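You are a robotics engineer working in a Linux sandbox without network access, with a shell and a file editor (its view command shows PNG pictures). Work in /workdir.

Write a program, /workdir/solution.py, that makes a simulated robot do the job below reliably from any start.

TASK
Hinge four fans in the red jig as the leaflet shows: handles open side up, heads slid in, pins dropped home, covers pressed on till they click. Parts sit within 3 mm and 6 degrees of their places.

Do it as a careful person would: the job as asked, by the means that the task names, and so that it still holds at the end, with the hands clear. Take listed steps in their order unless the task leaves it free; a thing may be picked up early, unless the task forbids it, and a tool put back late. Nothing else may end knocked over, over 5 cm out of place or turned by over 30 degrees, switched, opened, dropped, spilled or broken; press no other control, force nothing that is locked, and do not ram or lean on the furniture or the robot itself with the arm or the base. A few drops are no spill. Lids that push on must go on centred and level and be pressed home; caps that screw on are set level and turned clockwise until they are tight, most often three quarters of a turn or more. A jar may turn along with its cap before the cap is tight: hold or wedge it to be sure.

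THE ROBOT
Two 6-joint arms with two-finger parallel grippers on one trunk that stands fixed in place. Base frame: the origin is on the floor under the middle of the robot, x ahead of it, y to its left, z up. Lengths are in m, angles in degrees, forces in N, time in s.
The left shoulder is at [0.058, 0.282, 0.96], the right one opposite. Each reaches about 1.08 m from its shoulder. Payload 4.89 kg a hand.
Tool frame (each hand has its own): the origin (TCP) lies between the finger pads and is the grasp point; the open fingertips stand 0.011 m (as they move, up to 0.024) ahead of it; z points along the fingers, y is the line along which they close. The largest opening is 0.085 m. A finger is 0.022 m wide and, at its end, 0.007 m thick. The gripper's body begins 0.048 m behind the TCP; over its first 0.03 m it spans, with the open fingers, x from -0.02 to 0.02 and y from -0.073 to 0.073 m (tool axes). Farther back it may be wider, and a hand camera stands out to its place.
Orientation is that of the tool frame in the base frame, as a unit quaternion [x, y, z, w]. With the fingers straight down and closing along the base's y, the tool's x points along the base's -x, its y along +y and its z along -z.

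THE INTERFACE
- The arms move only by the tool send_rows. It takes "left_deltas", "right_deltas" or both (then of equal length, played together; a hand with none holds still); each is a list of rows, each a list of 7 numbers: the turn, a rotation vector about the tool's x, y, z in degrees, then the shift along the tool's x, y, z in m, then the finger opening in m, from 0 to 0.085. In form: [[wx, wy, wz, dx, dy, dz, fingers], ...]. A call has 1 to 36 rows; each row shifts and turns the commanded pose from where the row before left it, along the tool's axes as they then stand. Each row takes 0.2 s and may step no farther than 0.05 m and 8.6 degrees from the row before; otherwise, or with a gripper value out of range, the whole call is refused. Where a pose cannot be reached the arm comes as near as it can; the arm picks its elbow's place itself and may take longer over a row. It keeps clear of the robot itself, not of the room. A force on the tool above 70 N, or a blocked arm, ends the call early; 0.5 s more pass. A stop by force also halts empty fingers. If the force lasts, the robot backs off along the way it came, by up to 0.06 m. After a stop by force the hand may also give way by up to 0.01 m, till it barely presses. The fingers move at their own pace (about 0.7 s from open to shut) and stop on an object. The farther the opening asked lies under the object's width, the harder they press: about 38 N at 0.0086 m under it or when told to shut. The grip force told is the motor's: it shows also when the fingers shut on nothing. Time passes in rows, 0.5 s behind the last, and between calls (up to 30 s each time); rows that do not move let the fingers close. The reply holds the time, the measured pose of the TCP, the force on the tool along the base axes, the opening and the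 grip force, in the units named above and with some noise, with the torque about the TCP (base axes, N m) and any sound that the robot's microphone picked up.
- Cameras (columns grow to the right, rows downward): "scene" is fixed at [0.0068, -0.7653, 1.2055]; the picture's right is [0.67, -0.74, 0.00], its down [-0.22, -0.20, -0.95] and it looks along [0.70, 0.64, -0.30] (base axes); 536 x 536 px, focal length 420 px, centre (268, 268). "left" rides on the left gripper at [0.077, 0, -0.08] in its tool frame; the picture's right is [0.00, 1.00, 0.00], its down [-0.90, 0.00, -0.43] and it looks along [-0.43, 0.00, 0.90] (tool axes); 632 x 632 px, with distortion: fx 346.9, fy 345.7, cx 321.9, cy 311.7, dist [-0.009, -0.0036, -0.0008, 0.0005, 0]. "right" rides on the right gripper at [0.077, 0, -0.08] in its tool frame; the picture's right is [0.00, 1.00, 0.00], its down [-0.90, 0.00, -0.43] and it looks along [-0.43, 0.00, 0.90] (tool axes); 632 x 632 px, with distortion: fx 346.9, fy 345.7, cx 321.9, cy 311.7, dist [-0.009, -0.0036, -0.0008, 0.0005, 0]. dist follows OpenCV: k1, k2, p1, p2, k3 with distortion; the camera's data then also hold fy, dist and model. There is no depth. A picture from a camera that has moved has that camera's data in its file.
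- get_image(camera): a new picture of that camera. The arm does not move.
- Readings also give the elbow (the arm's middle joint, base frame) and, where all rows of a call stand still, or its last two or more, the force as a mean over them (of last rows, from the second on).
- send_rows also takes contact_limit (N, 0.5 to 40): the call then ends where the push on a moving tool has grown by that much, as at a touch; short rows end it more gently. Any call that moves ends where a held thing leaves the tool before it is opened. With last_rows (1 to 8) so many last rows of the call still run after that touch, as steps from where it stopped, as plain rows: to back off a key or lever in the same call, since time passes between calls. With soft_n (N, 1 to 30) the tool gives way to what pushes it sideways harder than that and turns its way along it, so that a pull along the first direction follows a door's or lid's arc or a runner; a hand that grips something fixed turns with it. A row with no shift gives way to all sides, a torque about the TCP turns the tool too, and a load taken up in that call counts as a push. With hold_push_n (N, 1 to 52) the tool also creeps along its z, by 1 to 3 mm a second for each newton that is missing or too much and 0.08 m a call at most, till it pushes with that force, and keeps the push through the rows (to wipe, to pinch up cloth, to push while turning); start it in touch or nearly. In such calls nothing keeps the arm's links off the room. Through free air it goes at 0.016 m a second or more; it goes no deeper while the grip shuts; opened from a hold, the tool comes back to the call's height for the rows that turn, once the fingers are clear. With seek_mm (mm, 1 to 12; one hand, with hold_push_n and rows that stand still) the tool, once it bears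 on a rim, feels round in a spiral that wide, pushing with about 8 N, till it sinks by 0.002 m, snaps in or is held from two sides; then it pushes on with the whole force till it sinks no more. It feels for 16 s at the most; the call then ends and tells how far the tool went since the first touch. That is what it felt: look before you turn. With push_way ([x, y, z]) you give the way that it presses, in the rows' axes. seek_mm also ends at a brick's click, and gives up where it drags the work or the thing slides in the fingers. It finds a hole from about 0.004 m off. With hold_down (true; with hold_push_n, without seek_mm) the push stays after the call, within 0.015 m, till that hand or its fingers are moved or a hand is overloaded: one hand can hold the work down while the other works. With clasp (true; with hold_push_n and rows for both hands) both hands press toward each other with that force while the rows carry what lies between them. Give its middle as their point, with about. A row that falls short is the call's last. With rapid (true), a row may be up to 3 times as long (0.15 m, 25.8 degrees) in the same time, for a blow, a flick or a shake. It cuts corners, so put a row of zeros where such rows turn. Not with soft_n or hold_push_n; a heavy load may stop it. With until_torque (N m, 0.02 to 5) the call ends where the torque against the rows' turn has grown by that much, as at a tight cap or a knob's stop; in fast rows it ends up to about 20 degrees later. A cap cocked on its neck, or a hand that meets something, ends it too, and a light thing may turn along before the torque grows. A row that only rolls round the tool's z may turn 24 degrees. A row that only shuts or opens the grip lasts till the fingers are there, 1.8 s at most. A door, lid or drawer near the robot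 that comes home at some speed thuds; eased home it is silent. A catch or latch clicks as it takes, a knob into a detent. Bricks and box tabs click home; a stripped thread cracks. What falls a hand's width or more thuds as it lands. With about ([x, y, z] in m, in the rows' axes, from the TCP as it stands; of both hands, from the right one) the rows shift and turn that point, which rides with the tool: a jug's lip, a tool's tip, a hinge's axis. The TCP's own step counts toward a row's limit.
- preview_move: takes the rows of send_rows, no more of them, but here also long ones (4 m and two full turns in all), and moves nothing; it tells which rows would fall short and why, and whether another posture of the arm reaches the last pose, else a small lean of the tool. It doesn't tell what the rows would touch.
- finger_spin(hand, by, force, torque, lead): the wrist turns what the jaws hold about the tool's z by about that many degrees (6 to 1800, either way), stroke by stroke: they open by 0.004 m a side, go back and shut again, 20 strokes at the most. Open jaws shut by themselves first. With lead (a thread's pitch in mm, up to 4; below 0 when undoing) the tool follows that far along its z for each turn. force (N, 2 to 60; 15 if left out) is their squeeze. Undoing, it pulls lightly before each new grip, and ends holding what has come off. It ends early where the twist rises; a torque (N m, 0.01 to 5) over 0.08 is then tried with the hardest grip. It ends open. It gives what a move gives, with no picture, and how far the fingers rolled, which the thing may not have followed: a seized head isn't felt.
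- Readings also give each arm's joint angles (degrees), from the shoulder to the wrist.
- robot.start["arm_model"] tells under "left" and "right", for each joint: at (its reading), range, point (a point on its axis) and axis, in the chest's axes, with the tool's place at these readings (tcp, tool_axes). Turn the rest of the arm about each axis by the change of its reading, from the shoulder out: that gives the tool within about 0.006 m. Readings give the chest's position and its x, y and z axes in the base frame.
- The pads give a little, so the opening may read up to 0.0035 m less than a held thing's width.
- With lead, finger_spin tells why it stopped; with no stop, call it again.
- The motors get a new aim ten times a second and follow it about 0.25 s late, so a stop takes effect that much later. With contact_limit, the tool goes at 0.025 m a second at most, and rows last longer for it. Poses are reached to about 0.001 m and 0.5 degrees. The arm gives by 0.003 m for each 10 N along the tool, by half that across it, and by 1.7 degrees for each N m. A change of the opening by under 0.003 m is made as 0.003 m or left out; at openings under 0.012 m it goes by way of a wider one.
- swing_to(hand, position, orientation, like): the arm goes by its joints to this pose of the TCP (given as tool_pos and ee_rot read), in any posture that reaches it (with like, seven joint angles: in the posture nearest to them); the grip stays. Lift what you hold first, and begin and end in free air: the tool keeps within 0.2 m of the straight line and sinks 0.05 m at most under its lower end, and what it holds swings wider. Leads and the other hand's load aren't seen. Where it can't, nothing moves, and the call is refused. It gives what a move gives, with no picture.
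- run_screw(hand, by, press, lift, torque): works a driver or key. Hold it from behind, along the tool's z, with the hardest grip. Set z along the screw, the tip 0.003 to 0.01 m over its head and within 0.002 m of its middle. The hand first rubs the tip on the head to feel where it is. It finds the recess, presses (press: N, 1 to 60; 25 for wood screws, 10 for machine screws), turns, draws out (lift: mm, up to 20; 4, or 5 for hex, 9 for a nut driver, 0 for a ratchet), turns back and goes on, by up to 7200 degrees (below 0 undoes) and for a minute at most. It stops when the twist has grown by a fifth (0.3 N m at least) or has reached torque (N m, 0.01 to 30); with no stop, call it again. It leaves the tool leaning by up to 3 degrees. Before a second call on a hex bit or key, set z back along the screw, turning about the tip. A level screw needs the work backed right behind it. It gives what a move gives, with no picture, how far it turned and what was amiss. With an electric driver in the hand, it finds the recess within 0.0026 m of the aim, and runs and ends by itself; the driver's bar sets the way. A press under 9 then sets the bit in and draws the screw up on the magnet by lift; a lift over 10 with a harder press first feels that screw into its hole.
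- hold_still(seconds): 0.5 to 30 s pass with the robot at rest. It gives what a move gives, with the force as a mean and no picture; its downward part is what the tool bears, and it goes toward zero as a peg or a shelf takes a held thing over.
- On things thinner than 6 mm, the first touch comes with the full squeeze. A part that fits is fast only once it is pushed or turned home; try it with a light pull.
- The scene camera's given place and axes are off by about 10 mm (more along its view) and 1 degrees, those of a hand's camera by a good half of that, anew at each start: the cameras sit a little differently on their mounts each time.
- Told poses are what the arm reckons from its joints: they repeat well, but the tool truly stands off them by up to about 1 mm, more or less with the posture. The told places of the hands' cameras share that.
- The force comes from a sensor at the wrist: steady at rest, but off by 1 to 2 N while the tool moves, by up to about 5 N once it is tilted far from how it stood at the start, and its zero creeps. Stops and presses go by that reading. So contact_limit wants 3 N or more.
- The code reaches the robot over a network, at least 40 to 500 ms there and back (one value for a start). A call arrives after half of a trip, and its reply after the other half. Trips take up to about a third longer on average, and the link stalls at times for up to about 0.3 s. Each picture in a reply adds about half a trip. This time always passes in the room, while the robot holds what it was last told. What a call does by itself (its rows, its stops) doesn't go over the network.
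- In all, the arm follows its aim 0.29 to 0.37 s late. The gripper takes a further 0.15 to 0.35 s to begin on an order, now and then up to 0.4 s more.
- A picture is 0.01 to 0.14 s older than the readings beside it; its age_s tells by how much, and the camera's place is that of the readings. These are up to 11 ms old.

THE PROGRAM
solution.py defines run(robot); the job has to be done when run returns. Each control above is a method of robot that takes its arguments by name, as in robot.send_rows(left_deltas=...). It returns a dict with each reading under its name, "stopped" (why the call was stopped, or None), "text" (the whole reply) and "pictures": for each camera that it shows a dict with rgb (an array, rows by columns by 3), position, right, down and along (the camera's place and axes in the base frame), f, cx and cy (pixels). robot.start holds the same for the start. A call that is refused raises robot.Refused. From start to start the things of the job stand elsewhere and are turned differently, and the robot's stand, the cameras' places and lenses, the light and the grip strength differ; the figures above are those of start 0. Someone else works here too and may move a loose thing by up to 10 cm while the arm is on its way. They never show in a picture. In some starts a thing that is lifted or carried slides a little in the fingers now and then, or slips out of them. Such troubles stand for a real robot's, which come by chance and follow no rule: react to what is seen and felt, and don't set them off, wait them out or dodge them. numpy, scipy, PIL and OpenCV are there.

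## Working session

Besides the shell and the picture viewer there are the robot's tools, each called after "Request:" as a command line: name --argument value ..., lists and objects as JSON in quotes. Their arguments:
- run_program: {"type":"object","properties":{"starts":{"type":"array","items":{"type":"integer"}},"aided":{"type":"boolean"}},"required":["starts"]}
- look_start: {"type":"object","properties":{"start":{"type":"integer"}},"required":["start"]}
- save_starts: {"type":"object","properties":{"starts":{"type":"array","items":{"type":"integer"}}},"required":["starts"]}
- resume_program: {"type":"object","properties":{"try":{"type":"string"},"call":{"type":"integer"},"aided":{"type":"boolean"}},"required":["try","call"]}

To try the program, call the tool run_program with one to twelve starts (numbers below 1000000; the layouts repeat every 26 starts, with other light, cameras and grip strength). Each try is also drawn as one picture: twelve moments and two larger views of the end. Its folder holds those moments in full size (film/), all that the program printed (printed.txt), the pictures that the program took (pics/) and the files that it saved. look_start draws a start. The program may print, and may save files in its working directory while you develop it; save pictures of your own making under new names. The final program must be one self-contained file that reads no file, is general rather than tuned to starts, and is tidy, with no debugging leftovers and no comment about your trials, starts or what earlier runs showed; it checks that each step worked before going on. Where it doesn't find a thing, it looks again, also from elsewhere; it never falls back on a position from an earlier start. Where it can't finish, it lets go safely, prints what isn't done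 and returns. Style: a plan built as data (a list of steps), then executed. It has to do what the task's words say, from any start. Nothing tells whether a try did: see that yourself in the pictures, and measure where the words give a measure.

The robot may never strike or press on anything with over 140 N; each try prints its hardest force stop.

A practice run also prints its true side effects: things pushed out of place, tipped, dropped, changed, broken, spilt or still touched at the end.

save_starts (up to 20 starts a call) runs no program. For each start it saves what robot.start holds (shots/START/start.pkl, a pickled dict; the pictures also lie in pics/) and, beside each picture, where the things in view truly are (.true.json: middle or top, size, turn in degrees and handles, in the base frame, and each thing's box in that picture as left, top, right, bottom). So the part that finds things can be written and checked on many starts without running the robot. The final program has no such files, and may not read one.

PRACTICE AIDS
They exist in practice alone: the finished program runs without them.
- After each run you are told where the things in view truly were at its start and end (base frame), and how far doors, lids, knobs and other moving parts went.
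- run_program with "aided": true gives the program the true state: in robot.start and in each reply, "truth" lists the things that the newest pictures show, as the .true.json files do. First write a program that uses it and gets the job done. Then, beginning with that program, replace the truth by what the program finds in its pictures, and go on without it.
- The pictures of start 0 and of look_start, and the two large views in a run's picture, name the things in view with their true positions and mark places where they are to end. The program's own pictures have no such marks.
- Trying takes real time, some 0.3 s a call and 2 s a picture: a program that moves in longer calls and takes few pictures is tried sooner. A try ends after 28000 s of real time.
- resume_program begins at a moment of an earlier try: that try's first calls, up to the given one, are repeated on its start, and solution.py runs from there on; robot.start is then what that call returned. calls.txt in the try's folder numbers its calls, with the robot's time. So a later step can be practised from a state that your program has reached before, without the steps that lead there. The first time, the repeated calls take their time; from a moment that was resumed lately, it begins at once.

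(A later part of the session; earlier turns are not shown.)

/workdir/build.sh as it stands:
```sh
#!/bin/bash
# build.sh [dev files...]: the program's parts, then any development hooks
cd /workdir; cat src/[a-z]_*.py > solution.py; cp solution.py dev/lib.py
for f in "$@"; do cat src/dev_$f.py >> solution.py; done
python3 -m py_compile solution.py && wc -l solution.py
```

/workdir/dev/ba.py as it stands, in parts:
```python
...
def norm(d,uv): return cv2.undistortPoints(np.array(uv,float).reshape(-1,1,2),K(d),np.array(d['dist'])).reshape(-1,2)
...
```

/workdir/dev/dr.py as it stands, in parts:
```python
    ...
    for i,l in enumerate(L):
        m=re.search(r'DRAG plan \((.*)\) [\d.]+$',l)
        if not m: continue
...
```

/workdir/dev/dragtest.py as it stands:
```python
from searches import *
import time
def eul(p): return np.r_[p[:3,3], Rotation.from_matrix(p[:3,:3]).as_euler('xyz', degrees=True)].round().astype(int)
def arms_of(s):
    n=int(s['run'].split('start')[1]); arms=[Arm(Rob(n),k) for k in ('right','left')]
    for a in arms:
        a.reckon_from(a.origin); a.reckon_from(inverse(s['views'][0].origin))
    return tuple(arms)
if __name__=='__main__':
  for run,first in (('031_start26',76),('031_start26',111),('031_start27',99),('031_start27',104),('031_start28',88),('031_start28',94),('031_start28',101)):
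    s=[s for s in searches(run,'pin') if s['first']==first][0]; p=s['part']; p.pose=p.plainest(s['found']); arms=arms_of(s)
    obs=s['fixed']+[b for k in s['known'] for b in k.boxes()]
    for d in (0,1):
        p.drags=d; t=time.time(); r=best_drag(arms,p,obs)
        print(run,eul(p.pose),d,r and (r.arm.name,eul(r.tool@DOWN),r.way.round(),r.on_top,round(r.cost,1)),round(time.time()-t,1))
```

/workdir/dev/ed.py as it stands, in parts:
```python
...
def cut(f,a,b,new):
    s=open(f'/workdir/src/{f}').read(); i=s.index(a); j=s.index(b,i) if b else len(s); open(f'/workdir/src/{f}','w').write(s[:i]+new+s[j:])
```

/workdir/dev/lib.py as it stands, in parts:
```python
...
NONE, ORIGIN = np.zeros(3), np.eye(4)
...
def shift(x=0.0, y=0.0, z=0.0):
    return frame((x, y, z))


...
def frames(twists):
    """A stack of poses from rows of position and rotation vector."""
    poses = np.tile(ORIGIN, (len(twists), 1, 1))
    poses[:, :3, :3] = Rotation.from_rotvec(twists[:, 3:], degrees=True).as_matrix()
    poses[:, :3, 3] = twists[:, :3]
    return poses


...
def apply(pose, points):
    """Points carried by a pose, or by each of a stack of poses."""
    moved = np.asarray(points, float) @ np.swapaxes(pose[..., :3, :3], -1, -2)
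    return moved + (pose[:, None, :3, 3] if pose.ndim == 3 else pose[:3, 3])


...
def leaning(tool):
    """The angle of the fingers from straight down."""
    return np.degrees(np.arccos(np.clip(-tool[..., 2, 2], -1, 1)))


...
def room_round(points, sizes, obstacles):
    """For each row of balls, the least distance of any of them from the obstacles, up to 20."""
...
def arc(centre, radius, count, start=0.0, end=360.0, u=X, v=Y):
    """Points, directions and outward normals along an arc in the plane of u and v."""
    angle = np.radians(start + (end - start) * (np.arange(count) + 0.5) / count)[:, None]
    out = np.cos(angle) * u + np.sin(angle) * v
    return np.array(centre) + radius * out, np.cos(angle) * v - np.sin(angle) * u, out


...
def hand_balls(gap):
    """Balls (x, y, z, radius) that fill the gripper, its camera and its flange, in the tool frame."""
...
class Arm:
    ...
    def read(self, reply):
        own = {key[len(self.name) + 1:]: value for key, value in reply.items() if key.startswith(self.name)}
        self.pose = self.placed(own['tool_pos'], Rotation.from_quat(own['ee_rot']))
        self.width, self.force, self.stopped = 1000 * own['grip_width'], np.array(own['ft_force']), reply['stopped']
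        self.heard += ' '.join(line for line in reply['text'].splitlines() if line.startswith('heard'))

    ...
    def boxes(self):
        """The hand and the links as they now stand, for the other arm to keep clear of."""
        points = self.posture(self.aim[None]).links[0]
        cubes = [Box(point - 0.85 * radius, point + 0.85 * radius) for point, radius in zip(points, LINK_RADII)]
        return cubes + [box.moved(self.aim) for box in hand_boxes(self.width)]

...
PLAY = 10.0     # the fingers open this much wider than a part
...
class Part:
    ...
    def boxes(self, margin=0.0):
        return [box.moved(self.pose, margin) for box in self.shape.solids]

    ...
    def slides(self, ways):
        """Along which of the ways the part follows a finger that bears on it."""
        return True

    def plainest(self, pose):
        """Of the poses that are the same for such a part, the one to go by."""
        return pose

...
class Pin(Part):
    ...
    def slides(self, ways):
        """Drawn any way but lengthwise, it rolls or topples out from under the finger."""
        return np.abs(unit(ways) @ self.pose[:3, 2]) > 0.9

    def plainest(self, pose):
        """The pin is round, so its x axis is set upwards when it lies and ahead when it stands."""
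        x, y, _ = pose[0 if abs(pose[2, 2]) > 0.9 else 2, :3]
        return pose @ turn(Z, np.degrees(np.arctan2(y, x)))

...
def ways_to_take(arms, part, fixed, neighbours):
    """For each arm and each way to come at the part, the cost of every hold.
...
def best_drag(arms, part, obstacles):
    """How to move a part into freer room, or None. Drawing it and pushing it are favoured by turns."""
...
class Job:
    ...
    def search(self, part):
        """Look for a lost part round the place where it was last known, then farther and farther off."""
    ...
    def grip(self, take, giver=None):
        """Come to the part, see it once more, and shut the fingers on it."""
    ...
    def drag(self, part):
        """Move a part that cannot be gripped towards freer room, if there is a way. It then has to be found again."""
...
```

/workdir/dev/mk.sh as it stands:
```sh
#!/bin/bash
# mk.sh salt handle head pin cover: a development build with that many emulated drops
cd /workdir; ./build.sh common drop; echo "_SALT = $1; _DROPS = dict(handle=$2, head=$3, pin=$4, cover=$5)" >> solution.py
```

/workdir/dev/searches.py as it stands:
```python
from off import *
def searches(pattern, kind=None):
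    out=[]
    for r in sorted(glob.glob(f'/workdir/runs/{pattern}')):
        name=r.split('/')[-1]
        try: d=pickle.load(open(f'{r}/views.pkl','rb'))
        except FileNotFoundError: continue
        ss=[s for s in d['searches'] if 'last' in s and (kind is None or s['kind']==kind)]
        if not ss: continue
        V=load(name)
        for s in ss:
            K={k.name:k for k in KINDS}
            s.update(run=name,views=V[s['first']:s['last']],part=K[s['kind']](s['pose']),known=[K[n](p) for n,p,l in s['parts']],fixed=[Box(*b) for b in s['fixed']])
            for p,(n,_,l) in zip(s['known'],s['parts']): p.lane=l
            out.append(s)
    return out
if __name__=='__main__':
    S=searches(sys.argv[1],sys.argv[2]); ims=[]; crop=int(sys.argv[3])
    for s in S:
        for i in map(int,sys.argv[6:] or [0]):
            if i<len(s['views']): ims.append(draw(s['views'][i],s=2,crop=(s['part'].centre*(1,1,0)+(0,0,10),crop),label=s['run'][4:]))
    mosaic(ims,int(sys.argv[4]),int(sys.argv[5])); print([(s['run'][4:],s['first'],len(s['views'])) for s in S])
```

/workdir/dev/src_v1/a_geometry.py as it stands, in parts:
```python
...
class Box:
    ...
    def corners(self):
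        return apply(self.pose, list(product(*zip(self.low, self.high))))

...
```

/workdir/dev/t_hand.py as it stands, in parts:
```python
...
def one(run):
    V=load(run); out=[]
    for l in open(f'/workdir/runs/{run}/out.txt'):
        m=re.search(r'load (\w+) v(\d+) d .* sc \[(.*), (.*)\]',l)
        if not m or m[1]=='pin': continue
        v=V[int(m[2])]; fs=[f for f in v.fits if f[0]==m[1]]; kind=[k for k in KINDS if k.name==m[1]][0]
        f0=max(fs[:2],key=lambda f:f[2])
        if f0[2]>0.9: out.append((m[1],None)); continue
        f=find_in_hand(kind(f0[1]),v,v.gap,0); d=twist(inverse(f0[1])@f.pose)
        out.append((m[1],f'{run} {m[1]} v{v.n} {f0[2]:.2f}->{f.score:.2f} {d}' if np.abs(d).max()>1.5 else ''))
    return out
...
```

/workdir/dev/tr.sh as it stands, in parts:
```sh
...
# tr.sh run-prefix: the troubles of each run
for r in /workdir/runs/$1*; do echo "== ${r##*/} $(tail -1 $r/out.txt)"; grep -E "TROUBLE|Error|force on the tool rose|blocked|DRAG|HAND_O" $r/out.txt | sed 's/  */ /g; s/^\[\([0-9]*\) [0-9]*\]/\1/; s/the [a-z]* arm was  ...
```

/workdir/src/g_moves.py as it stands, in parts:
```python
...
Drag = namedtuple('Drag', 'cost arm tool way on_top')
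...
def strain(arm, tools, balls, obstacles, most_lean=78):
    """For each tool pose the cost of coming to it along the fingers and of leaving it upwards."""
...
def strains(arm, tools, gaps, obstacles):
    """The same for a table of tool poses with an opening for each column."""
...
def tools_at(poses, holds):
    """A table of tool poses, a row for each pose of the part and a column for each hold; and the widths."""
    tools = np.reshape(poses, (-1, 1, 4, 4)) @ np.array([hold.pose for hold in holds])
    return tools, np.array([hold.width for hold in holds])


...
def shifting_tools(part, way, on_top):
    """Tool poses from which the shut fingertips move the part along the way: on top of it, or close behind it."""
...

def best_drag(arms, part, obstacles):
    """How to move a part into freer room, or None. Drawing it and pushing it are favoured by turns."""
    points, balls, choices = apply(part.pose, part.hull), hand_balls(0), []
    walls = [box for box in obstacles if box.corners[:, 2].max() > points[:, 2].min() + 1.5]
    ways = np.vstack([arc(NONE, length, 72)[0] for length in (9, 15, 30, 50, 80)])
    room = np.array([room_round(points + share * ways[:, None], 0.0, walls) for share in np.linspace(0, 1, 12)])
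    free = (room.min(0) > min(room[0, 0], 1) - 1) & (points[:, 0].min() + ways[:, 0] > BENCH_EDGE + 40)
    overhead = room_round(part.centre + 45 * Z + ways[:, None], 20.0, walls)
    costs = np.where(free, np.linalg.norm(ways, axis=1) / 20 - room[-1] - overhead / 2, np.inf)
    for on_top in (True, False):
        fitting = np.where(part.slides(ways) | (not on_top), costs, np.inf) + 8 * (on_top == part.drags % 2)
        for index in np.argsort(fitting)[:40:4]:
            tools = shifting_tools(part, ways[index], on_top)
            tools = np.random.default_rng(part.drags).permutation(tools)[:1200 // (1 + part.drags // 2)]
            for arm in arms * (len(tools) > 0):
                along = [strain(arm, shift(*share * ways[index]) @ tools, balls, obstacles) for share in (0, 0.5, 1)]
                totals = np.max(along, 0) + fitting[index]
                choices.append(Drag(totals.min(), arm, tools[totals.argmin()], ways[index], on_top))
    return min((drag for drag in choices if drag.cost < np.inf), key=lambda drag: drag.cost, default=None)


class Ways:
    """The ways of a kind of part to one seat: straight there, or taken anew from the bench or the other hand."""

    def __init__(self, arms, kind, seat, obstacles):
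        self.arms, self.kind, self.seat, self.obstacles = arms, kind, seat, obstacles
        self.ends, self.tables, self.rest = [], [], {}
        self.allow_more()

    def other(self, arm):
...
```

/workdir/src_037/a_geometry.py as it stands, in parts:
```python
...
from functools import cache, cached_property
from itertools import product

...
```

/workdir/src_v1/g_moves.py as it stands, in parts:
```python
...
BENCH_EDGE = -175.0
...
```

```bash
cd /workdir; cat > dev/drops.py <<'E'
import re,glob,numpy as np,sys
kind=sys.argv[2]
for f in sorted(glob.glob(f'runs/{sys.argv[1]}*/out.txt')):
    L=open(f).read().splitlines(); res=L[-1].split('RESULT')[-1]
    for i,l in enumerate(L):
        if f'LOSE {kind}' in l and 'was let go' in l:
            emu=any('EMULATED' in x for x in L[max(i-5,0):i]); slip=any('left the tool' in x or 'slipped' in x for x in L[max(i-5,0):i])
            if not slip: continue
            pos=lambda x:np.array(re.findall(r'\[([^\]]*)\]',x)[-1].split(),float).round().astype(int)
            at=np.array(re.findall(r'\[([^\]]*)\]',l)[1].split(),float).round().astype(int)
            j=next((k for k in range(i,len(L)) if f'FOUND {kind}' in L[k]),None)
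            end=next((k for k in range(i+3,len(L)) if f'load {kind}' in L[k]),len(L))
            print(f.split('/')[1][1:].replace('start',''),'emu' if emu else 'REAL',at[[0,1,2,5]],'->',None if j is None else pos(L[j]),'drags',sum('DRAG' in x for x in L[i:end]),'miss',sum('between' in x for x in L[i:end])//2,res)
E
python3 dev/drops.py 0[23] cover | sed 's/  */ /g'; for k in handle head pin cover; do echo $k $(python3 dev/drops.py 03[5-7] $k | grep -c REAL); done
```

```text
21_0 emu [ -1 131 75 90] -> [ -1 135 55 -2 0 0] drags 0 miss 0 28 of 32
21_3 emu [-1 40 75 90] -> [ -1 100 57 2 0 90] drags 0 miss 0 32 of 32
21_4 emu [ 0 113 75 90] -> [-1 45 55 3 0 0] drags 0 miss 0 24 of 32
21_4 REAL [ 0 -74 79 -90] -> [ 0 -49 57 8 0 0] drags 0 miss 0 24 of 32
21_4 REAL [ 0 -159 75 -86] -> [ 0 -134 55 -4 0 0] drags 0 miss 19 24 of 32
23_0 emu [ -1 -158 73 76] -> [ 5 -108 44 5 39 97] drags 0 miss 0 32 of 32
23_0 emu [-1 91 75 90] -> [ 8 188 31 -6 31 79] drags 0 miss 0 32 of 32
23_0 emu [ -1 151 74 89] -> [ -5 211 7 1 4 83] drags 0 miss 0 32 of 32
23_5 emu [-23 248 39 54] -> [-50 265 12 -11 -9 43] drags 0 miss 0 29 of 32
23_5 emu [-14 254 36 68] -> [-42 274 13 -12 -9 49] drags 0 miss 0 29 of 32
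23_5 emu [ 0 190 69 90] -> [ 0 250 6 6 0 97] drags 0 miss 0 29 of 32
23_6 emu [-17 227 35 68] -> [-43 226 18 -12 -15 48] drags 0 miss 0 32 of 32
23_6 emu [ 0 230 67 90] -> [ 0 234 3 178 3 68] drags 0 miss 0 32 of 32
23_6 emu [ 0 116 74 90] -> [ 9 188 32 -2 31 82] drags 0 miss 0 32 of 32
25_1 emu [ 0 130 75 90] -> [ -5 188 31 3 31 97] drags 0 miss 0 28 of 32
25_10 emu [-46 229 35 38] -> [-70 229 17 2 0 11] drags 0 miss 0 30 of 32
25_10 emu [-53 264 35 31] -> [-79 282 17 -4 0 6] drags 0 miss 0 30 of 32
25_10 emu [ 0 111 77 0] -> [ 3 313 6 -4 0 -46] drags 0 miss 0 30 of 32
25_10 REAL [-55 -62 78 0] -> [ 5 178 37 82 0 -1] drags 2 miss 0 30 of 32
25_11 emu [ 0 14 79 90] -> [ -9 237 7 2 3 84] drags 0 miss 0 28 of 32
25_11 emu [ -7 234 55 83] -> [ -9 237 7 2 3 84] drags 1 miss 0 28 of 32
28_10 emu [-53 230 35 31] -> [-73 228 17 2 0 9] drags 0 miss 0 32 of 32
28_10 emu [-47 260 35 39] -> [-69 274 17 2 0 16] drags 0 miss 0 32 of 32
28_10 emu [ 0 22 76 83] -> [-1 72 51 3 21 92] drags 0 miss 0 32 of 32
28_11 emu [ 0 146 75 90] -> [ 0 209 17 -3 14 90] drags 0 miss 0 28 of 32
28_12 emu [ 0 -159 76 83] -> [ -4 -106 42 16 36 116] drags 0 miss 0 32 of 32
28_12 emu [ -1 190 71 90] -> [ -7 234 7 2 3 81] drags 0 miss 0 32 of 32
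28_12 emu [-24 264 34 60] -> [-61 300 14 -6 -7 44] drags 0 miss 0 32 of 32
28_12 emu [ -1 111 75 -83] -> [ -3 164 41 0 -44 -92] drags 0 miss 0 32 of 32
28_9 emu [-30 269 35 -61] -> [-60 308 20 -1 0 -33] drags 0 miss 0 28 of 32
29_11 emu [-1 52 75 90] -> [ 1 -50 57 -1 3 6] drags 0 miss 0 28 of 32
29_11 emu [-1 15 74 89] -> [-3 86 57 0 0 92] drags 0 miss 0 28 of 32
29_11 emu [-80 376 47 1] -> [-80 375 17 -3 0 1] drags 0 miss 0 28 of 32
29_9 emu [-32 235 35 -61] -> [-64 242 20 -3 0 -35] drags 0 miss 0 28 of 32
29_9 emu [ 0 97 75 -90] -> [ 3 176 35 -4 -36 -86] drags 0 miss 0 28 of 32
30_11 emu [ 0 9 76 90] -> [ 1 72 57 -1 0 90] drags 0 miss 0 28 of 32
30_11 emu [-78 325 47 3] -> [-78 325 17 -3 0 3] drags 0 miss 0 28 of 32
30_9 emu [-31 235 36 -61] -> [-69 234 20 4 -13 -30] drags 0 miss 0 32 of 32
30_9 emu [ -1 90 75 -90] -> [ 5 188 31 2 -31 -100] drags 0 miss 0 32 of 32
30_9 emu [-35 300 34 -54] -> [-67 349 18 5 -12 -25] drags 0 miss 0 32 of 32
33_31 emu [-28 224 133 39] -> [-62 206 0 180 0 29] drags 0 miss 0 32 of 32
33_31 emu [ 0 170 75 90] -> [ -4 235 6 4 3 85] drags 0 miss 0 32 of 32
33_32 emu [ 0 94 75 -90] -> [ -3 188 31 -6 -31 -77] drags 0 miss 0 32 of 32
33_32 emu [-48 230 36 38] -> [-69 230 17 2 0 16] drags 0 miss 0 32 of 32
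33_32 emu [ 0 230 66 90] -> [ -4 238 0 180 0 68] drags 0 miss 0 32 of 32
33_32 emu [ 0 110 79 -76] -> [ -5 165 40 0 -42 -91] drags 0 miss 0 32 of 32
33_33 emu [ -1 172 76 -90] -> [ 1 230 6 1 -3 -91] drags 0 miss 0 32 of 32
33_34 emu [ 0 -3 75 90] -> [-3 93 42 1 21 93] drags 0 miss 0 26 of 32
33_34 emu [-38 252 39 53] -> [-69 269 18 -4 -11 34] drags 0 miss 0 26 of 32
34_34 emu [-29 230 35 61] -> [-40 213 7 2 4 56] drags 0 miss 0 32 of 32
34_34 emu [-47 307 35 46] -> [-80 357 17 1 0 24] drags 0 miss 0 32 of 32
36_46 REAL [ -9 250 43 -76] -> [-25 284 19 -3 0 -50] drags 0 miss 0 32 of 32
38_66 emu [-37 339 35 -30] -> [-52 381 16 0 0 -6] drags 0 miss 0 32 of 32
38_67 emu [ -1 110 76 -77] -> [ 0 106 42 15 37 -64] drags 0 miss 0 32 of 32
38_68 emu [ 0 -99 75 90] -> [ -4 -15 42 17 36 119] drags 0 miss 0 32 of 32
38_68 emu [-2 40 73 90] -> [ -2 100 57 -1 0 89] drags 0 miss 0 32 of 32
38_69 emu [ -1 230 67 -91] -> [-17 234 16 -6 7 -63] drags 0 miss 0 26 of 32
38_69 REAL [-1 28 78 0] -> None drags 0 miss 0 26 of 32
38_70 emu [ 1 113 71 -90] -> [ 0 182 21 -2 -19 -90] drags 0 miss 0 26 of 32
38_70 emu [ 0 -28 77 -90] -> [ -7 6 46 8 15 -43] drags 0 miss 0 26 of 32
39_69 emu [ 1 -61 76 -90] -> [ 0 15 57 -1 0 -92] drags 0 miss 0 30 of 32
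39_69 emu [-21 247 36 -61] -> [-54 255 14 10 -6 -51] drags 0 miss 0 30 of 32
39_69 emu [ 0 230 67 -90] -> [ -6 261 6 -7 0 -84] drags 6 miss 0 30 of 32
39_70 emu [-15 239 43 -75] -> [-36 255 12 -16 8 -61] drags 0 miss 0 32 of 32
39_72 emu [-17 236 35 -70] -> [-38 242 20 8 -12 -48] drags 0 miss 0 32 of 32
39_72 emu [ 0 -69 80 -83] -> [ -5 -15 42 -18 -36 -61] drags 0 miss 0 32 of 32
39_72 emu [ 0 192 71 -90] -> [ -3 251 5 -2 0 -105] drags 5 miss 0 32 of 32
39_72 emu [-46 405 46 -8] -> [-46 405 17 -1 0 -8] drags 0 miss 0 32 of 32
39_73 emu [ 1 -159 75 90] -> [ 2 -99 57 0 0 90] drags 0 miss 0 32 of 32
39_73 emu [-26 255 35 62] -> [-53 278 17 -2 -11 39] drags 0 miss 0 32 of 32
39_73 emu [ 0 230 68 90] -> [-12 261 5 -3 0 79] drags 2 miss 0 32 of 32
39_75 emu [ 0 51 76 90] -> [ -4 102 12 2 0 2] drags 6 miss 0 30 of 32
handle 11
head 9
pin 2
cover 1
```

```bash
cd /workdir; for k in handle head pin; do echo == $k; python3 dev/drops.py 03[3-9] $k | sed 's/  */ /g' > dev/a.txt; wc -l < dev/a.txt; grep -v "drags 0 miss 0" dev/a.txt; done; echo; python3 dev/drops.py 03[3-9] handle | grep REAL | sed 's/  */ /g'
```

```text
== handle
38
38_70 emu [205 483 71 152] -> [209 487 11 89 0 156] drags 6 miss 0 26 of 32
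== head
43
== pin
20
38_69 emu [ 0 0 64 0] -> [ 47 135 54 0 0 0] drags 6 miss 0 26 of 32
38_71 emu [ 46 45 100 0] -> [52 23 38 0 0 0] drags 3 miss 1 28 of 32
39_70 emu [ 35 172 97 0] -> [ 3 162 10 0 -86 165] drags 0 miss 1 32 of 32

34_34 REAL [ -6 -135 26 0] -> [ -9 -135 22 0 7 0] drags 0 miss 0 32 of 32
35_37 REAL [ 50 436 30 126] -> [ 50 437 0 0 0 126] drags 0 miss 0 32 of 32
35_37 REAL [130 351 86 168] -> [135 378 0 0 0 178] drags 0 miss 0 32 of 32
36_41 REAL [ 57 272 29 171] -> [ 57 272 0 0 0 171] drags 0 miss 0 32 of 32
36_41 REAL [ 68 354 28 -4] -> [ 69 357 0 0 0 -3] drags 0 miss 0 32 of 32
36_41 REAL [184 364 28 -77] -> [192 354 0 0 0 -84] drags 0 miss 0 32 of 32
36_43 REAL [ 33 269 21 -79] -> [ 69 318 11 91 0 -65] drags 0 miss 0 32 of 32
36_46 REAL [ 2 137 46 24] -> [ 4 143 28 0 0 39] drags 0 miss 0 32 of 32
36_50 REAL [ 87 217 30 0] -> [ 88 216 0 0 0 0] drags 0 miss 0 32 of 32
37_54 REAL [ 45 276 20 73] -> [ 87 287 10 90 0 50] drags 0 miss 0 32 of 32
37_56 REAL [ 65 239 58 25] -> [ 69 240 0 0 0 5] drags 0 miss 0 32 of 32
37_61 REAL [ 0 -136 47 25] -> [ 0 -136 28 0 0 48] drags 0 miss 0 32 of 32
```

```bash
cd /workdir/dev; cat > dragall.py <<'E'
from dragtest import *
import re,os
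from multiprocessing import Pool
def cases():
    out=[]
    for run in sorted(r for r in os.listdir('/workdir/runs') if r>='030'):
        try: L=open(f'/workdir/runs/{run}/out.txt').read().splitlines()
        except FileNotFoundError: continue
        seen=[]
        for i,l in enumerate(L):
            if 'DRAG plan' in l:
                f=next(x for x in L[i::-1] if 'FOUND' in x); m=re.search(r'FOUND (\w+) v(\d+)',f); p=np.array(re.findall(r'\[([^\]]*)\]',f)[-1].split(),float)
                if all(np.abs(p-q)[:3].max()>5 for q in seen): seen.append(p); out.append((run,m[1],int(m[2])))
    return out
def one(c):
    run,kind,first=c
    s=[s for s in searches(run,kind) if s['first']==first and s['found'] is not None][0]; p=s['part']; p.pose=p.plainest(s['found']); arms=arms_of(s)
    nb=[b for k in s['known'] for b in k.boxes()]; obs=s['fixed']+nb; pose=p.pose; txt=f'{run[1:]} {kind} {eul(pose)}'
    for d in (0,1):
        p.pose=pose; p.drags=d; r=best_drag(arms,p,obs)
        if r is None: txt+=' | None'; continue
        p.pose=shift(*r.way)@pose; c=min(c.min() for _,_,c in ways_to_take(arms,p,s['fixed'],nb))
        txt+=f" | {'top' if r.on_top else 'push'} {r.way[:2].round().astype(int)} then {c:.1f}"
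    return re.sub(' +',' ',txt)
if __name__=='__main__':
    with Pool(2) as pool:
        for t in pool.imap(one,cases()): print(t,flush=True)
E
time python3 dragall.py | tee p1.txt
```

```text
30_start11 pin [ 89 -485 3 0 -88 98] | top [0 9] then 2.2 | top [0 9] then 2.2
31_start26 pin [ 56 12 9 0 -88 -157] | top [-14 -6] then inf | top [-14 -6] then inf
31_start26 pin [ 43 6 10 0 -87 -157] | top [-9 -1] then 2.3 | push [-9 -1] then 2.3
31_start26 pin [ 69 -173 18 0 -71 177] | top [-49 -11] then 0.5 | push [ 34 -37] then 1.3
31_start27 pin [ 53 68 9 0 -87 102] | top [-5 8] then inf | push [-9 0] then 4.4
31_start27 pin [ 48 76 9 0 -88 100] | top [-2 -9] then 9.0 | top [-2 -9] then 9.0
31_start27 pin [-127 -47 37 0 0 0] | None | None
31_start28 pin [ 51 15 9 0 -88 -94] | top [-4 -8] then 9.4 | push [-30 1] then 1.9
31_start28 pin [ 50 21 9 0 -87 -165] | top [-24 -18] then 1.9 | top [-24 -18] then 1.9
31_start28 pin [ 27 6 9 0 -87 -166] | top [-8 -3] then 1.8 | push [-8 -3] then 1.8
32_start27 pin [ 94 -465 4 0 -86 90] | top [-3 9] then 1.6 | push [ 5 -8] then 1.7
32_start27 pin [ 92 -434 3 0 -87 -83] | top [ 0 -9] then 1.5 | push [ 5 -8] then 1.6
32_start28 pin [ 58 8 9 0 -87 -166] | top [-14 -5] then 13.2 | top [-14 -5] then 13.2
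32_start28 pin [ 65 -200 3 0 -89 -30] | top [-50 7] then 3.1 | push [-50 7] then 3.1
33_start33 head [ 131 -293 32 0 0 -3] | top [80 3] then 0.6 | top [80 3] then 0.6
33_start34 head [ -39 -535 28 0 0 12] | top [-4 -8] then 0.4 | push [9 0] then 0.4
33_start34 head [ -51 -538 29 0 -25 9] | top [-7 -6] then 0.4 | push [9 0] then 0.4
38_start69 pin [ 47 135 54 0 0 0] | None | None
38_start70 handle [209 487 11 89 0 156] | top [-23 -44] then inf | top [-23 -44] then inf
38_start71 pin [52 23 38 0 0 0] | None | None
38_start71 pin [ 61 16 9 0 -87 177] | top [-79 -10] then 2.1 | top [-79 -10] then 2.1
39_start69 cover [ -6 261 6 -7 0 -84] | top [30 1] then 1.7 | top [30 1] then 1.7
39_start72 cover [ -3 251 5 -1 0 -105] | top [29 9] then 1.0 | top [29 9] then 1.0
Still running in the background as job /tmp/bash_jobs.1000/a576e5ac86e7 (pid 14976).
```

```bash
cd /workdir/dev; tail -5 p1.txt; python3 - <<'E'
from ed import *
cut('g_moves.py','def best_drag','class Ways','''def drag_costs(arms, part, ways, obstacles):
    """For each way the cost of moving the part along it: less where it ends in free room and is easy to grip."""
    points = apply(part.pose, part.hull)
    walls = [box for box in obstacles if box.corners[:, 2].max() > points[:, 2].min() + 1.5]
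    room = np.array([room_round(points + share * ways[:, None], 0.0, walls) for share in np.linspace(0, 1, 12)])
    free = (room.min(0) > min(room[0, 0], 1) - 1) & (points[:, 0].min() + ways[:, 0] > BENCH_EDGE + 40)
    overhead = room_round(part.centre + 45 * Z + ways[:, None], 20.0, walls)
    costs = np.where(free, np.linalg.norm(ways, axis=1) / 20 - room[-1] / 2 - overhead / 2, np.inf)
    holds = [hold for hold in part.holds if leaning(part.pose @ hold.pose) < 50]
    tools, widths = tools_at(frames(np.c_[ways, 0 * ways])[free] @ part.pose, holds[::1 + len(holds) // 25])
    costs[free] += np.min([strains(arm, tools, widths + PLAY, obstacles) for arm in arms], (0, 2), initial=20)
    return costs


def best_drag(arms, part, obstacles):
    """How to move a part into freer room, or None. Drawing it and pushing it are favoured by turns."""
    ways = np.vstack([arc(NONE, length, 48)[0] for length in (9, 15, 30, 50, 80)])
    costs, balls, choices = drag_costs(arms, part, ways, obstacles), hand_balls(0), []
    for on_top in (True, False):
        fitting = np.where(part.slides(ways) | (not on_top), costs, np.inf) + 20 * (on_top == part.drags % 2)
        for index in np.argsort(fitting)[:30:3]:
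            tools = shifting_tools(part, ways[index], on_top)
            tools = np.random.default_rng(part.drags).permutation(tools)[:1200 // (1 + part.drags // 2)]
            for arm in arms * (len(tools) > 0):
                along = [strain(arm, shift(*share * ways[index]) @ tools, balls, obstacles) for share in (0, 0.5, 1)]
                totals = np.max(along, 0) + fitting[index]
                choices.append(Drag(totals.min(), arm, tools[totals.argmin()], ways[index], on_top))
    return min((drag for drag in choices if drag.cost < np.inf), key=lambda drag: drag.cost, default=None)


''')
E
cd ..; ./build.sh; cd dev; time python3 dragall.py > p2.txt 2>&1; cat p2.txt
```

```text
39_start72 cover [ 7 255 5 2 0 -98] | top [12 9] then 1.0 | top [12 9] then 1.0
39_start73 cover [-12 261 5 -3 0 79] | top [42 27] then 1.2 | top [34 37] then 1.2
39_start73 cover [ -7 258 6 -2 0 105] | top [25 16] then 0.8 | push [17 78] then 0.8
39_start75 cover [ -4 102 12 2 0 2] | top [ -9 -12] then inf | top [ -9 -12] then inf
39_start75 cover [ 0 91 11 -1 0 2] | top [-9 0] then inf | top [-9 0] then inf
2158 solution.py
Still running in the background as job /tmp/bash_jobs.1000/7ce2a8e78019 (pid 15136).
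```

```bash
cd /workdir/dev; cat p2.txt
```

```text
30_start11 pin [ 89 -485 3 0 -88 98] | top [-5 7] then 2.2 | top [-2 9] then 2.2
31_start26 pin [ 56 12 9 0 -88 -157] | top [-29 -6] then 2.0 | top [-29 -6] then 2.0
31_start26 pin [ 43 6 10 0 -87 -157] | top [-9 -1] then 1.7 | push [-9 -1] then 1.7
31_start26 pin [ 69 -173 18 0 -71 177] | top [-78 -16] then 0.4 | push [ 25 -17] then 2.5
31_start27 pin [ 53 68 9 0 -87 102] | top [-5 7] then inf | push [-9 -2] then 3.8
31_start27 pin [ 48 76 9 0 -88 100] | top [-2 -9] then 8.3 | push [-9 3] then 7.2
31_start27 pin [-127 -47 37 0 0 0] | None | None
31_start28 pin [ 51 15 9 0 -88 -94] | top [-3 9] then 3.9 | push [-30 2] then 1.9
31_start28 pin [ 50 21 9 0 -87 -165] | top [-25 -17] then 1.9 | top [-25 -17] then 1.9
31_start28 pin [ 27 6 9 0 -87 -166] | top [-9 -3] then 1.8 | push [-9 -3] then 1.8
32_start27 pin [ 94 -465 4 0 -86 90] | top [-3 9] then 1.6 | push [4 8] then 1.7
32_start27 pin [ 92 -434 3 0 -87 -83] | top [-4 8] then 1.5 | push [4 8] then 1.5
32_start28 pin [ 58 8 9 0 -87 -166] | top [-29 -6] then 1.8 | top [-29 -6] then 1.8
32_start28 pin [ 65 -200 3 0 -89 -30] | top [-78 16] then 2.8 | push [-80 5] then 1.7
33_start33 head [ 131 -293 32 0 0 -3] | top [80 -5] then 0.6 | top [80 -5] then 0.6
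33_start34 head [ -39 -535 28 0 0 12] | top [-9 3] then 0.4 | push [-6 -7] then 0.4
33_start34 head [ -51 -538 29 0 -25 9] | top [-9 -1] then 0.4 | push [-9 3] then 0.4
38_start69 pin [ 47 135 54 0 0 0] | None | None
38_start70 handle [209 487 11 89 0 156] | top [-60 -53] then 2.2 | top [-60 -53] then 2.2
38_start71 pin [52 23 38 0 0 0] | None | None
38_start71 pin [ 61 16 9 0 -87 177] | top [-9 -1] then inf | top [-49 -10] then 2.1
39_start69 cover [ -6 261 6 -7 0 -84] | top [29 6] then 1.7 | top [29 6] then 1.7
39_start72 cover [ -3 251 5 -1 0 -105] | top [27 13] then 1.0 | top [27 13] then 1.0
39_start72 cover [ 2 252 6 4 0 -99] | top [17 25] then 1.3 | push [28 42] then 1.3
39_start72 cover [ 7 255 5 2 0 -98] | top [13 7] then 1.0 | push [22 45] then 1.0
39_start73 cover [-12 261 5 -3 0 79] | top [33 38] then 1.2 | top [33 38] then 1.2
39_start73 cover [ -7 258 6 -2 0 105] | top [28 10] then 0.8 | top [28 10] then 0.8
39_start75 cover [ -4 102 12 2 0 2] | top [ 10 -11] then inf | top [ 10 -11] then inf
39_start75 cover [ 0 91 11 -1 0 2] | top [-9 -1] then inf | push [ 9 -2] then inf
```

```bash
cd /workdir/dev; python3 - <<'E'
from ed import *
cut('g_moves.py','def best_drag','class Ways','''def best_drag(arms, part, obstacles):
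    """How to move a part into freer room, or None. Drawing it and pushing it are favoured by turns."""
    ways = np.vstack([arc(NONE, length, 48)[0] for length in (9, 15, 30, 50, 80)])
    costs, balls, rng = drag_costs(arms, part, ways, obstacles), hand_balls(0), np.random.default_rng(part.drags)

    def choices(on_top):
        fitting = np.where(part.slides(ways) | (not on_top), costs, np.inf) + 20 * (on_top == part.drags % 2)
        for index in np.argsort(fitting)[:np.isfinite(fitting).sum():2]:
            tools = rng.permutation(shifting_tools(part, ways[index], on_top))[:1200 // (1 + part.drags // 2)]
            for arm in arms * (len(tools) > 0):
                along = [strain(arm, shift(*share * ways[index]) @ tools, balls, obstacles) for share in (0, 0.5, 1)]
                totals = np.max(along, 0) + fitting[index]
                if totals.min() < np.inf:
                    yield Drag(totals.min(), arm, tools[totals.argmin()], ways[index], on_top)

    drags = [drag for on_top in (True, False) for drag in islice(choices(on_top), 8)]
    return min(drags, key=lambda drag: drag.cost, default=None)


''')
E
sed -n 1,25p ../src/a_geometry.py; sed -i 's/^from itertools import product/from itertools import islice, product/' ../src/a_geometry.py; cd ..; ./build.sh; cd dev; sed -i 's/p.pose=pose; p.drags=d; r=best_drag(arms,p,obs)/p.pose=pose; p.drags=d; t=time.time(); r=best_drag(arms,p,obs); txt+=f" ({time.time()-t:.0f}s)"/' dragall.py;  python3 dragall.py > p2.txt 2>&1; cat p2.txt
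```

```text
"""Hinge four fans in the red jig: handles in, heads slid on, pins dropped, covers pressed on.

Lengths are in millimetres and angles in degrees; a pose is a 4 x 4 matrix. Once the jig is
found, everything is reckoned in its frame: z up from the bench, x away from the robot.
"""
from collections import Counter, namedtuple
from contextlib import suppress
from dataclasses import dataclass
from functools import cache, cached_property
from itertools import product

import cv2
import numpy as np
from scipy.ndimage import uniform_filter
from scipy.optimize import least_squares
from scipy.spatial.transform import Rotation


class Trouble(Exception):
    """A step did not work."""


# ---------------------------------------------------------------------------- geometry

X, Y, Z = np.eye(3)
2161 solution.py
30_start11 pin [ 89 -485 3 0 -88 98] (35s) | top [-3 9] then 2.2 (36s) | top [-1 9] then 2.2
31_start26 pin [ 56 12 9 0 -88 -157] (17s) | top [-29 -6] then 2.0 (16s) | push [-30 2] then 2.0
31_start26 pin [ 43 6 10 0 -87 -157] (11s) | top [-9 -1] then 1.7 (11s) | push [-9 -1] then 1.7
31_start26 pin [ 69 -173 18 0 -71 177] (21s) | top [-78 -16] then 0.4 (20s) | push [ 45 -22] then 3.0
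31_start27 pin [ 53 68 9 0 -87 102] (15s) | top [-5 7] then inf (14s) | push [-9 -2] then 3.8
31_start27 pin [ 48 76 9 0 -88 100] (13s) | top [-2 -9] then 8.3 (14s) | push [-7 -5] then 9.1
31_start27 pin [-127 -47 37 0 0 0] (19s) | None (18s) | None
31_start28 pin [ 51 15 9 0 -88 -94] (11s) | top [-3 9] then 3.9 (11s) | push [-30 2] then 1.9
31_start28 pin [ 50 21 9 0 -87 -165] (19s) | top [-25 -17] then 1.9 (20s) | top [-25 -17] then 1.9
31_start28 pin [ 27 6 9 0 -87 -166] (11s) | top [-9 -3] then 1.8 (9s) | push [-9 -3] then 1.8
32_start27 pin [ 94 -465 4 0 -86 90] (18s) | top [-1 9] then 1.6 (20s) | push [-7 -6] then 1.6
32_start27 pin [ 92 -434 3 0 -87 -83] (18s) | top [-4 8] then 1.5 (20s) | push [-7 -6] then 1.5
32_start28 pin [ 58 8 9 0 -87 -166] (16s) | top [-29 -6] then 1.8 (16s) | push [-28 10] then 3.8
32_start28 pin [ 65 -200 3 0 -89 -30] (16s) | top [-78 16] then 2.8 (15s) | push [-80 5] then 1.7
33_start33 head [ 131 -293 32 0 0 -3] (22s) | top [80 -5] then 0.6 (21s) | top [80 -5] then 0.6
33_start34 head [ -39 -535 28 0 0 12] (14s) | top [-9 1] then 0.4 (12s) | push [-8 -4] then 0.4
33_start34 head [ -51 -538 29 0 -25 9] (10s) | top [-9 2] then 0.4 (10s) | push [-9 3] then 0.4
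38_start69 pin [ 47 135 54 0 0 0] (19s) | None (20s) | None
38_start70 handle [209 487 11 89 0 156] (20s) | top [-60 -53] then 2.2 (20s) | top [-60 -53] then 2.2
38_start71 pin [52 23 38 0 0 0] (9s) | None (9s) | None
38_start71 pin [ 61 16 9 0 -87 177] (25s) | top [-28 -10] then 2.1 (27s) | top [-28 -10] then 2.1
39_start69 cover [ -6 261 6 -7 0 -84] (19s) | top [29 6] then 1.7 (22s) | top [29 6] then 1.7
39_start72 cover [ -3 251 5 -1 0 -105] (17s) | top [27 13] then 1.0 (19s) | top [27 13] then 1.0
39_start72 cover [ 2 252 6 4 0 -99] (15s) | top [23 20] then 1.3 (17s) | push [22 45] then 1.3
39_start72 cover [ 7 255 5 2 0 -98] (16s) | top [12 8] then 1.0 (17s) | push [16 47] then 1.0
39_start73 cover [-12 261 5 -3 0 79] (18s) | top [33 38] then 1.2 (19s) | top [33 38] then 1.2
39_start73 cover [ -7 258 6 -2 0 105] (17s) | top [23 20] then 0.8 (18s) | push [26 76] then 0.8
39_start75 cover [ -4 102 12 2 0 2] (18s) | top [ 10 -11] then inf (15s) | push [ 9 -1] then inf
39_start75 cover [ 0 91 11 -1 0 2] (7s) | top [-9 -1] then inf (6s) | push [9 1] then inf
```

```bash
cd /workdir/dev; python3 - <<'E'
from ed import *
cut('g_moves.py',"    costs = np.where(free, np.linalg.norm(ways, axis=1) / 20 - room[-1] / 2","def best_drag",'''    holds = sorted(part.holds, key=lambda hold: leaning(part.pose @ hold.pose))[:75:3]
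    tools, widths = tools_at([shift(*way) @ part.pose for way in ways], holds)
    gripping = np.min([strains(arm, tools, widths + PLAY, obstacles) for arm in arms], (0, 2), initial=20)
    return np.where(free, np.linalg.norm(ways, axis=1) / 20 - room[-1] / 2 - overhead / 2 + gripping, np.inf)


''')
E
cd ..; ./build.sh; sed -n '/^def fingertips_at/,/^class Ways/p' src/g_moves.py; awk 'length>120' src/[a-z]_*.py; cd dev; cat > t.py <<'E'
from dragall import *
if __name__=='__main__':
    C=[c for c in cases() if c[0] in ('038_start70','031_start26','039_start72','033_start34')]
    with Pool(2) as pool:
        for t in pool.imap(one,C): print(t,flush=True)
E
python3 t.py
```

```text
2160 solution.py
def fingertips_at(spots):
    """Tool poses, turned and leaning in many ways, with the middle of the shut fingertips at each spot."""
    leans = np.vstack([grid(roll=both_ways(15, 28) + [0], pitch=(0, 20, -20)), grid(pitch=both_ways(38, 48))])
    turns = grid(yaw=range(0, 360, 30))[:, None] @ leans @ DOWN
    return np.array([shift(*spot) @ turns @ shift(z=-fingertip(0)) for spot in spots]).reshape(-1, 4, 4)


def shifting_tools(part, way, on_top):
    """Tool poses from which the shut fingertips move the part along the way: on top of it, or close behind it."""
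    points, balls = apply(part.pose, part.hull), hand_balls(0)
    tips = balls[balls[:, 2] > 0]

    def room(tools, balls=tips):
        return room_round(apply(tools, balls[:, :3]), balls[:, 3], part.boxes())

    if on_top:
        tops = points[points[:, 2] > points[:, 2].max() - 2]
        tools = fingertips_at(tops[np.linspace(0, len(tops) - 1, 7).astype(int)] + 1.5 * Z)
        tools = (tools[:, None] @ grid((0, 8, -8), (0, 4.5, -4.5))).reshape(-1, 4, 4)
        for _ in range(3):
            tools[:, 2, 3] += np.maximum(1 - room(tools), 0)
        # They have to bear on the part even if they slip a little.
        for slip in both_ways(5):
            tools = tools[room(shift(*slip * unit(way) - 3 * Z) @ tools) < -0.7]
    else:
        back, side = -unit(way), unit(np.cross(way, Z))
        rear = ((points - part.centre) @ back)[np.abs((points - part.centre) @ side) < 12].max()
        tools = fingertips_at([part.centre + (rear + gap) * back + aside * side
                               for gap in (6, 9, 12, 15) for aside in (0, 5, -5)])
        tools[:, 2, 3] += points[:, 2].min() + 1 - (apply(tools, tips[:, :3])[..., 2] - tips[:, 3]).min(1)
    gaps = room(tools, balls)
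    return tools[(gaps > 1 - on_top) & (gaps < 5)]


def drag_costs(arms, part, ways, obstacles):
    """For each way the cost of moving the part along it: less where it ends in free room and is easy to grip."""
    points = apply(part.pose, part.hull)
    walls = [box for box in obstacles if box.corners[:, 2].max() > points[:, 2].min() + 1.5]
    room = np.array([room_round(points + share * ways[:, None], 0.0, walls) for share in np.linspace(0, 1, 12)])
    free = (room.min(0) > min(room[0, 0], 1) - 1) & (points[:, 0].min() + ways[:, 0] > BENCH_EDGE + 40)
    overhead = room_round(part.centre + 45 * Z + ways[:, None], 20.0, walls)
    holds = sorted(part.holds, key=lambda hold: leaning(part.pose @ hold.pose))[:75:3]
    tools, widths = tools_at([shift(*way) @ part.pose for way in ways], holds)
    gripping = np.min([strains(arm, tools, widths + PLAY, obstacles) for arm in arms], (0, 2), initial=20)
    return np.where(free, np.linalg.norm(ways, axis=1) / 20 - room[-1] / 2 - overhead / 2 + gripping, np.inf)


def best_drag(arms, part, obstacles):
    """How to move a part into freer room, or None. Drawing it and pushing it are favoured by turns."""
    ways = np.vstack([arc(NONE, length, 48)[0] for length in (9, 15, 30, 50, 80)])
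    costs, balls, rng = drag_costs(arms, part, ways, obstacles), hand_balls(0), np.random.default_rng(part.drags)

    def choices(on_top):
        fitting = np.where(part.slides(ways) | (not on_top), costs, np.inf) + 20 * (on_top == part.drags % 2)
        for index in np.argsort(fitting)[:np.isfinite(fitting).sum():2]:
            tools = rng.permutation(shifting_tools(part, ways[index], on_top))[:1200 // (1 + part.drags // 2)]
            for arm in arms * (len(tools) > 0):
                along = [strain(arm, shift(*share * ways[index]) @ tools, balls, obstacles) for share in (0, 0.5, 1)]
                totals = np.max(along, 0) + fitting[index]
                if totals.min() < np.inf:
                    yield Drag(totals.min(), arm, tools[totals.argmin()], ways[index], on_top)

    drags = [drag for on_top in (True, False) for drag in islice(choices(on_top), 8)]
    return min(drags, key=lambda drag: drag.cost, default=None)


class Ways:
31_start26 pin [ 56 12 9 0 -88 -157] (17s) | top [-29 -6] then 2.0 (16s) | top [-29 -6] then 2.0
31_start26 pin [ 43 6 10 0 -87 -157] (11s) | top [-9 -1] then 1.7 (8s) | push [-9 -1] then 1.7
31_start26 pin [ 69 -173 18 0 -71 177] (21s) | top [-78 -16] then 0.4 (27s) | push [ 60 -53] then 0.4
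33_start34 head [ -39 -535 28 0 0 12] (13s) | top [-9 1] then 0.4 (12s) | push [-8 -4] then 0.4
33_start34 head [ -51 -538 29 0 -25 9] (12s) | top [-9 2] then 0.4 (13s) | push [-9 3] then 0.4
38_start70 handle [209 487 11 89 0 156] (21s) | top [-60 -53] then 2.2 (21s) | top [-60 -53] then 2.2
39_start72 cover [ -3 251 5 -1 0 -105] (19s) | top [27 13] then 1.0 (20s) | top [27 13] then 1.0
39_start72 cover [ 2 252 6 4 0 -99] (17s) | top [12 8] then 1.3 (16s) | push [22 45] then 1.3
39_start72 cover [ 7 255 5 2 0 -98] (12s) | top [12 8] then 1.0 (9s) | push [22 45] then 1.0
```

```bash
cd /workdir; rm -rf src_039; cp -r src src_039; dev/mk.sh 5 0.3 0.25 0.5 0.3
```

```text
2291 solution.py
```

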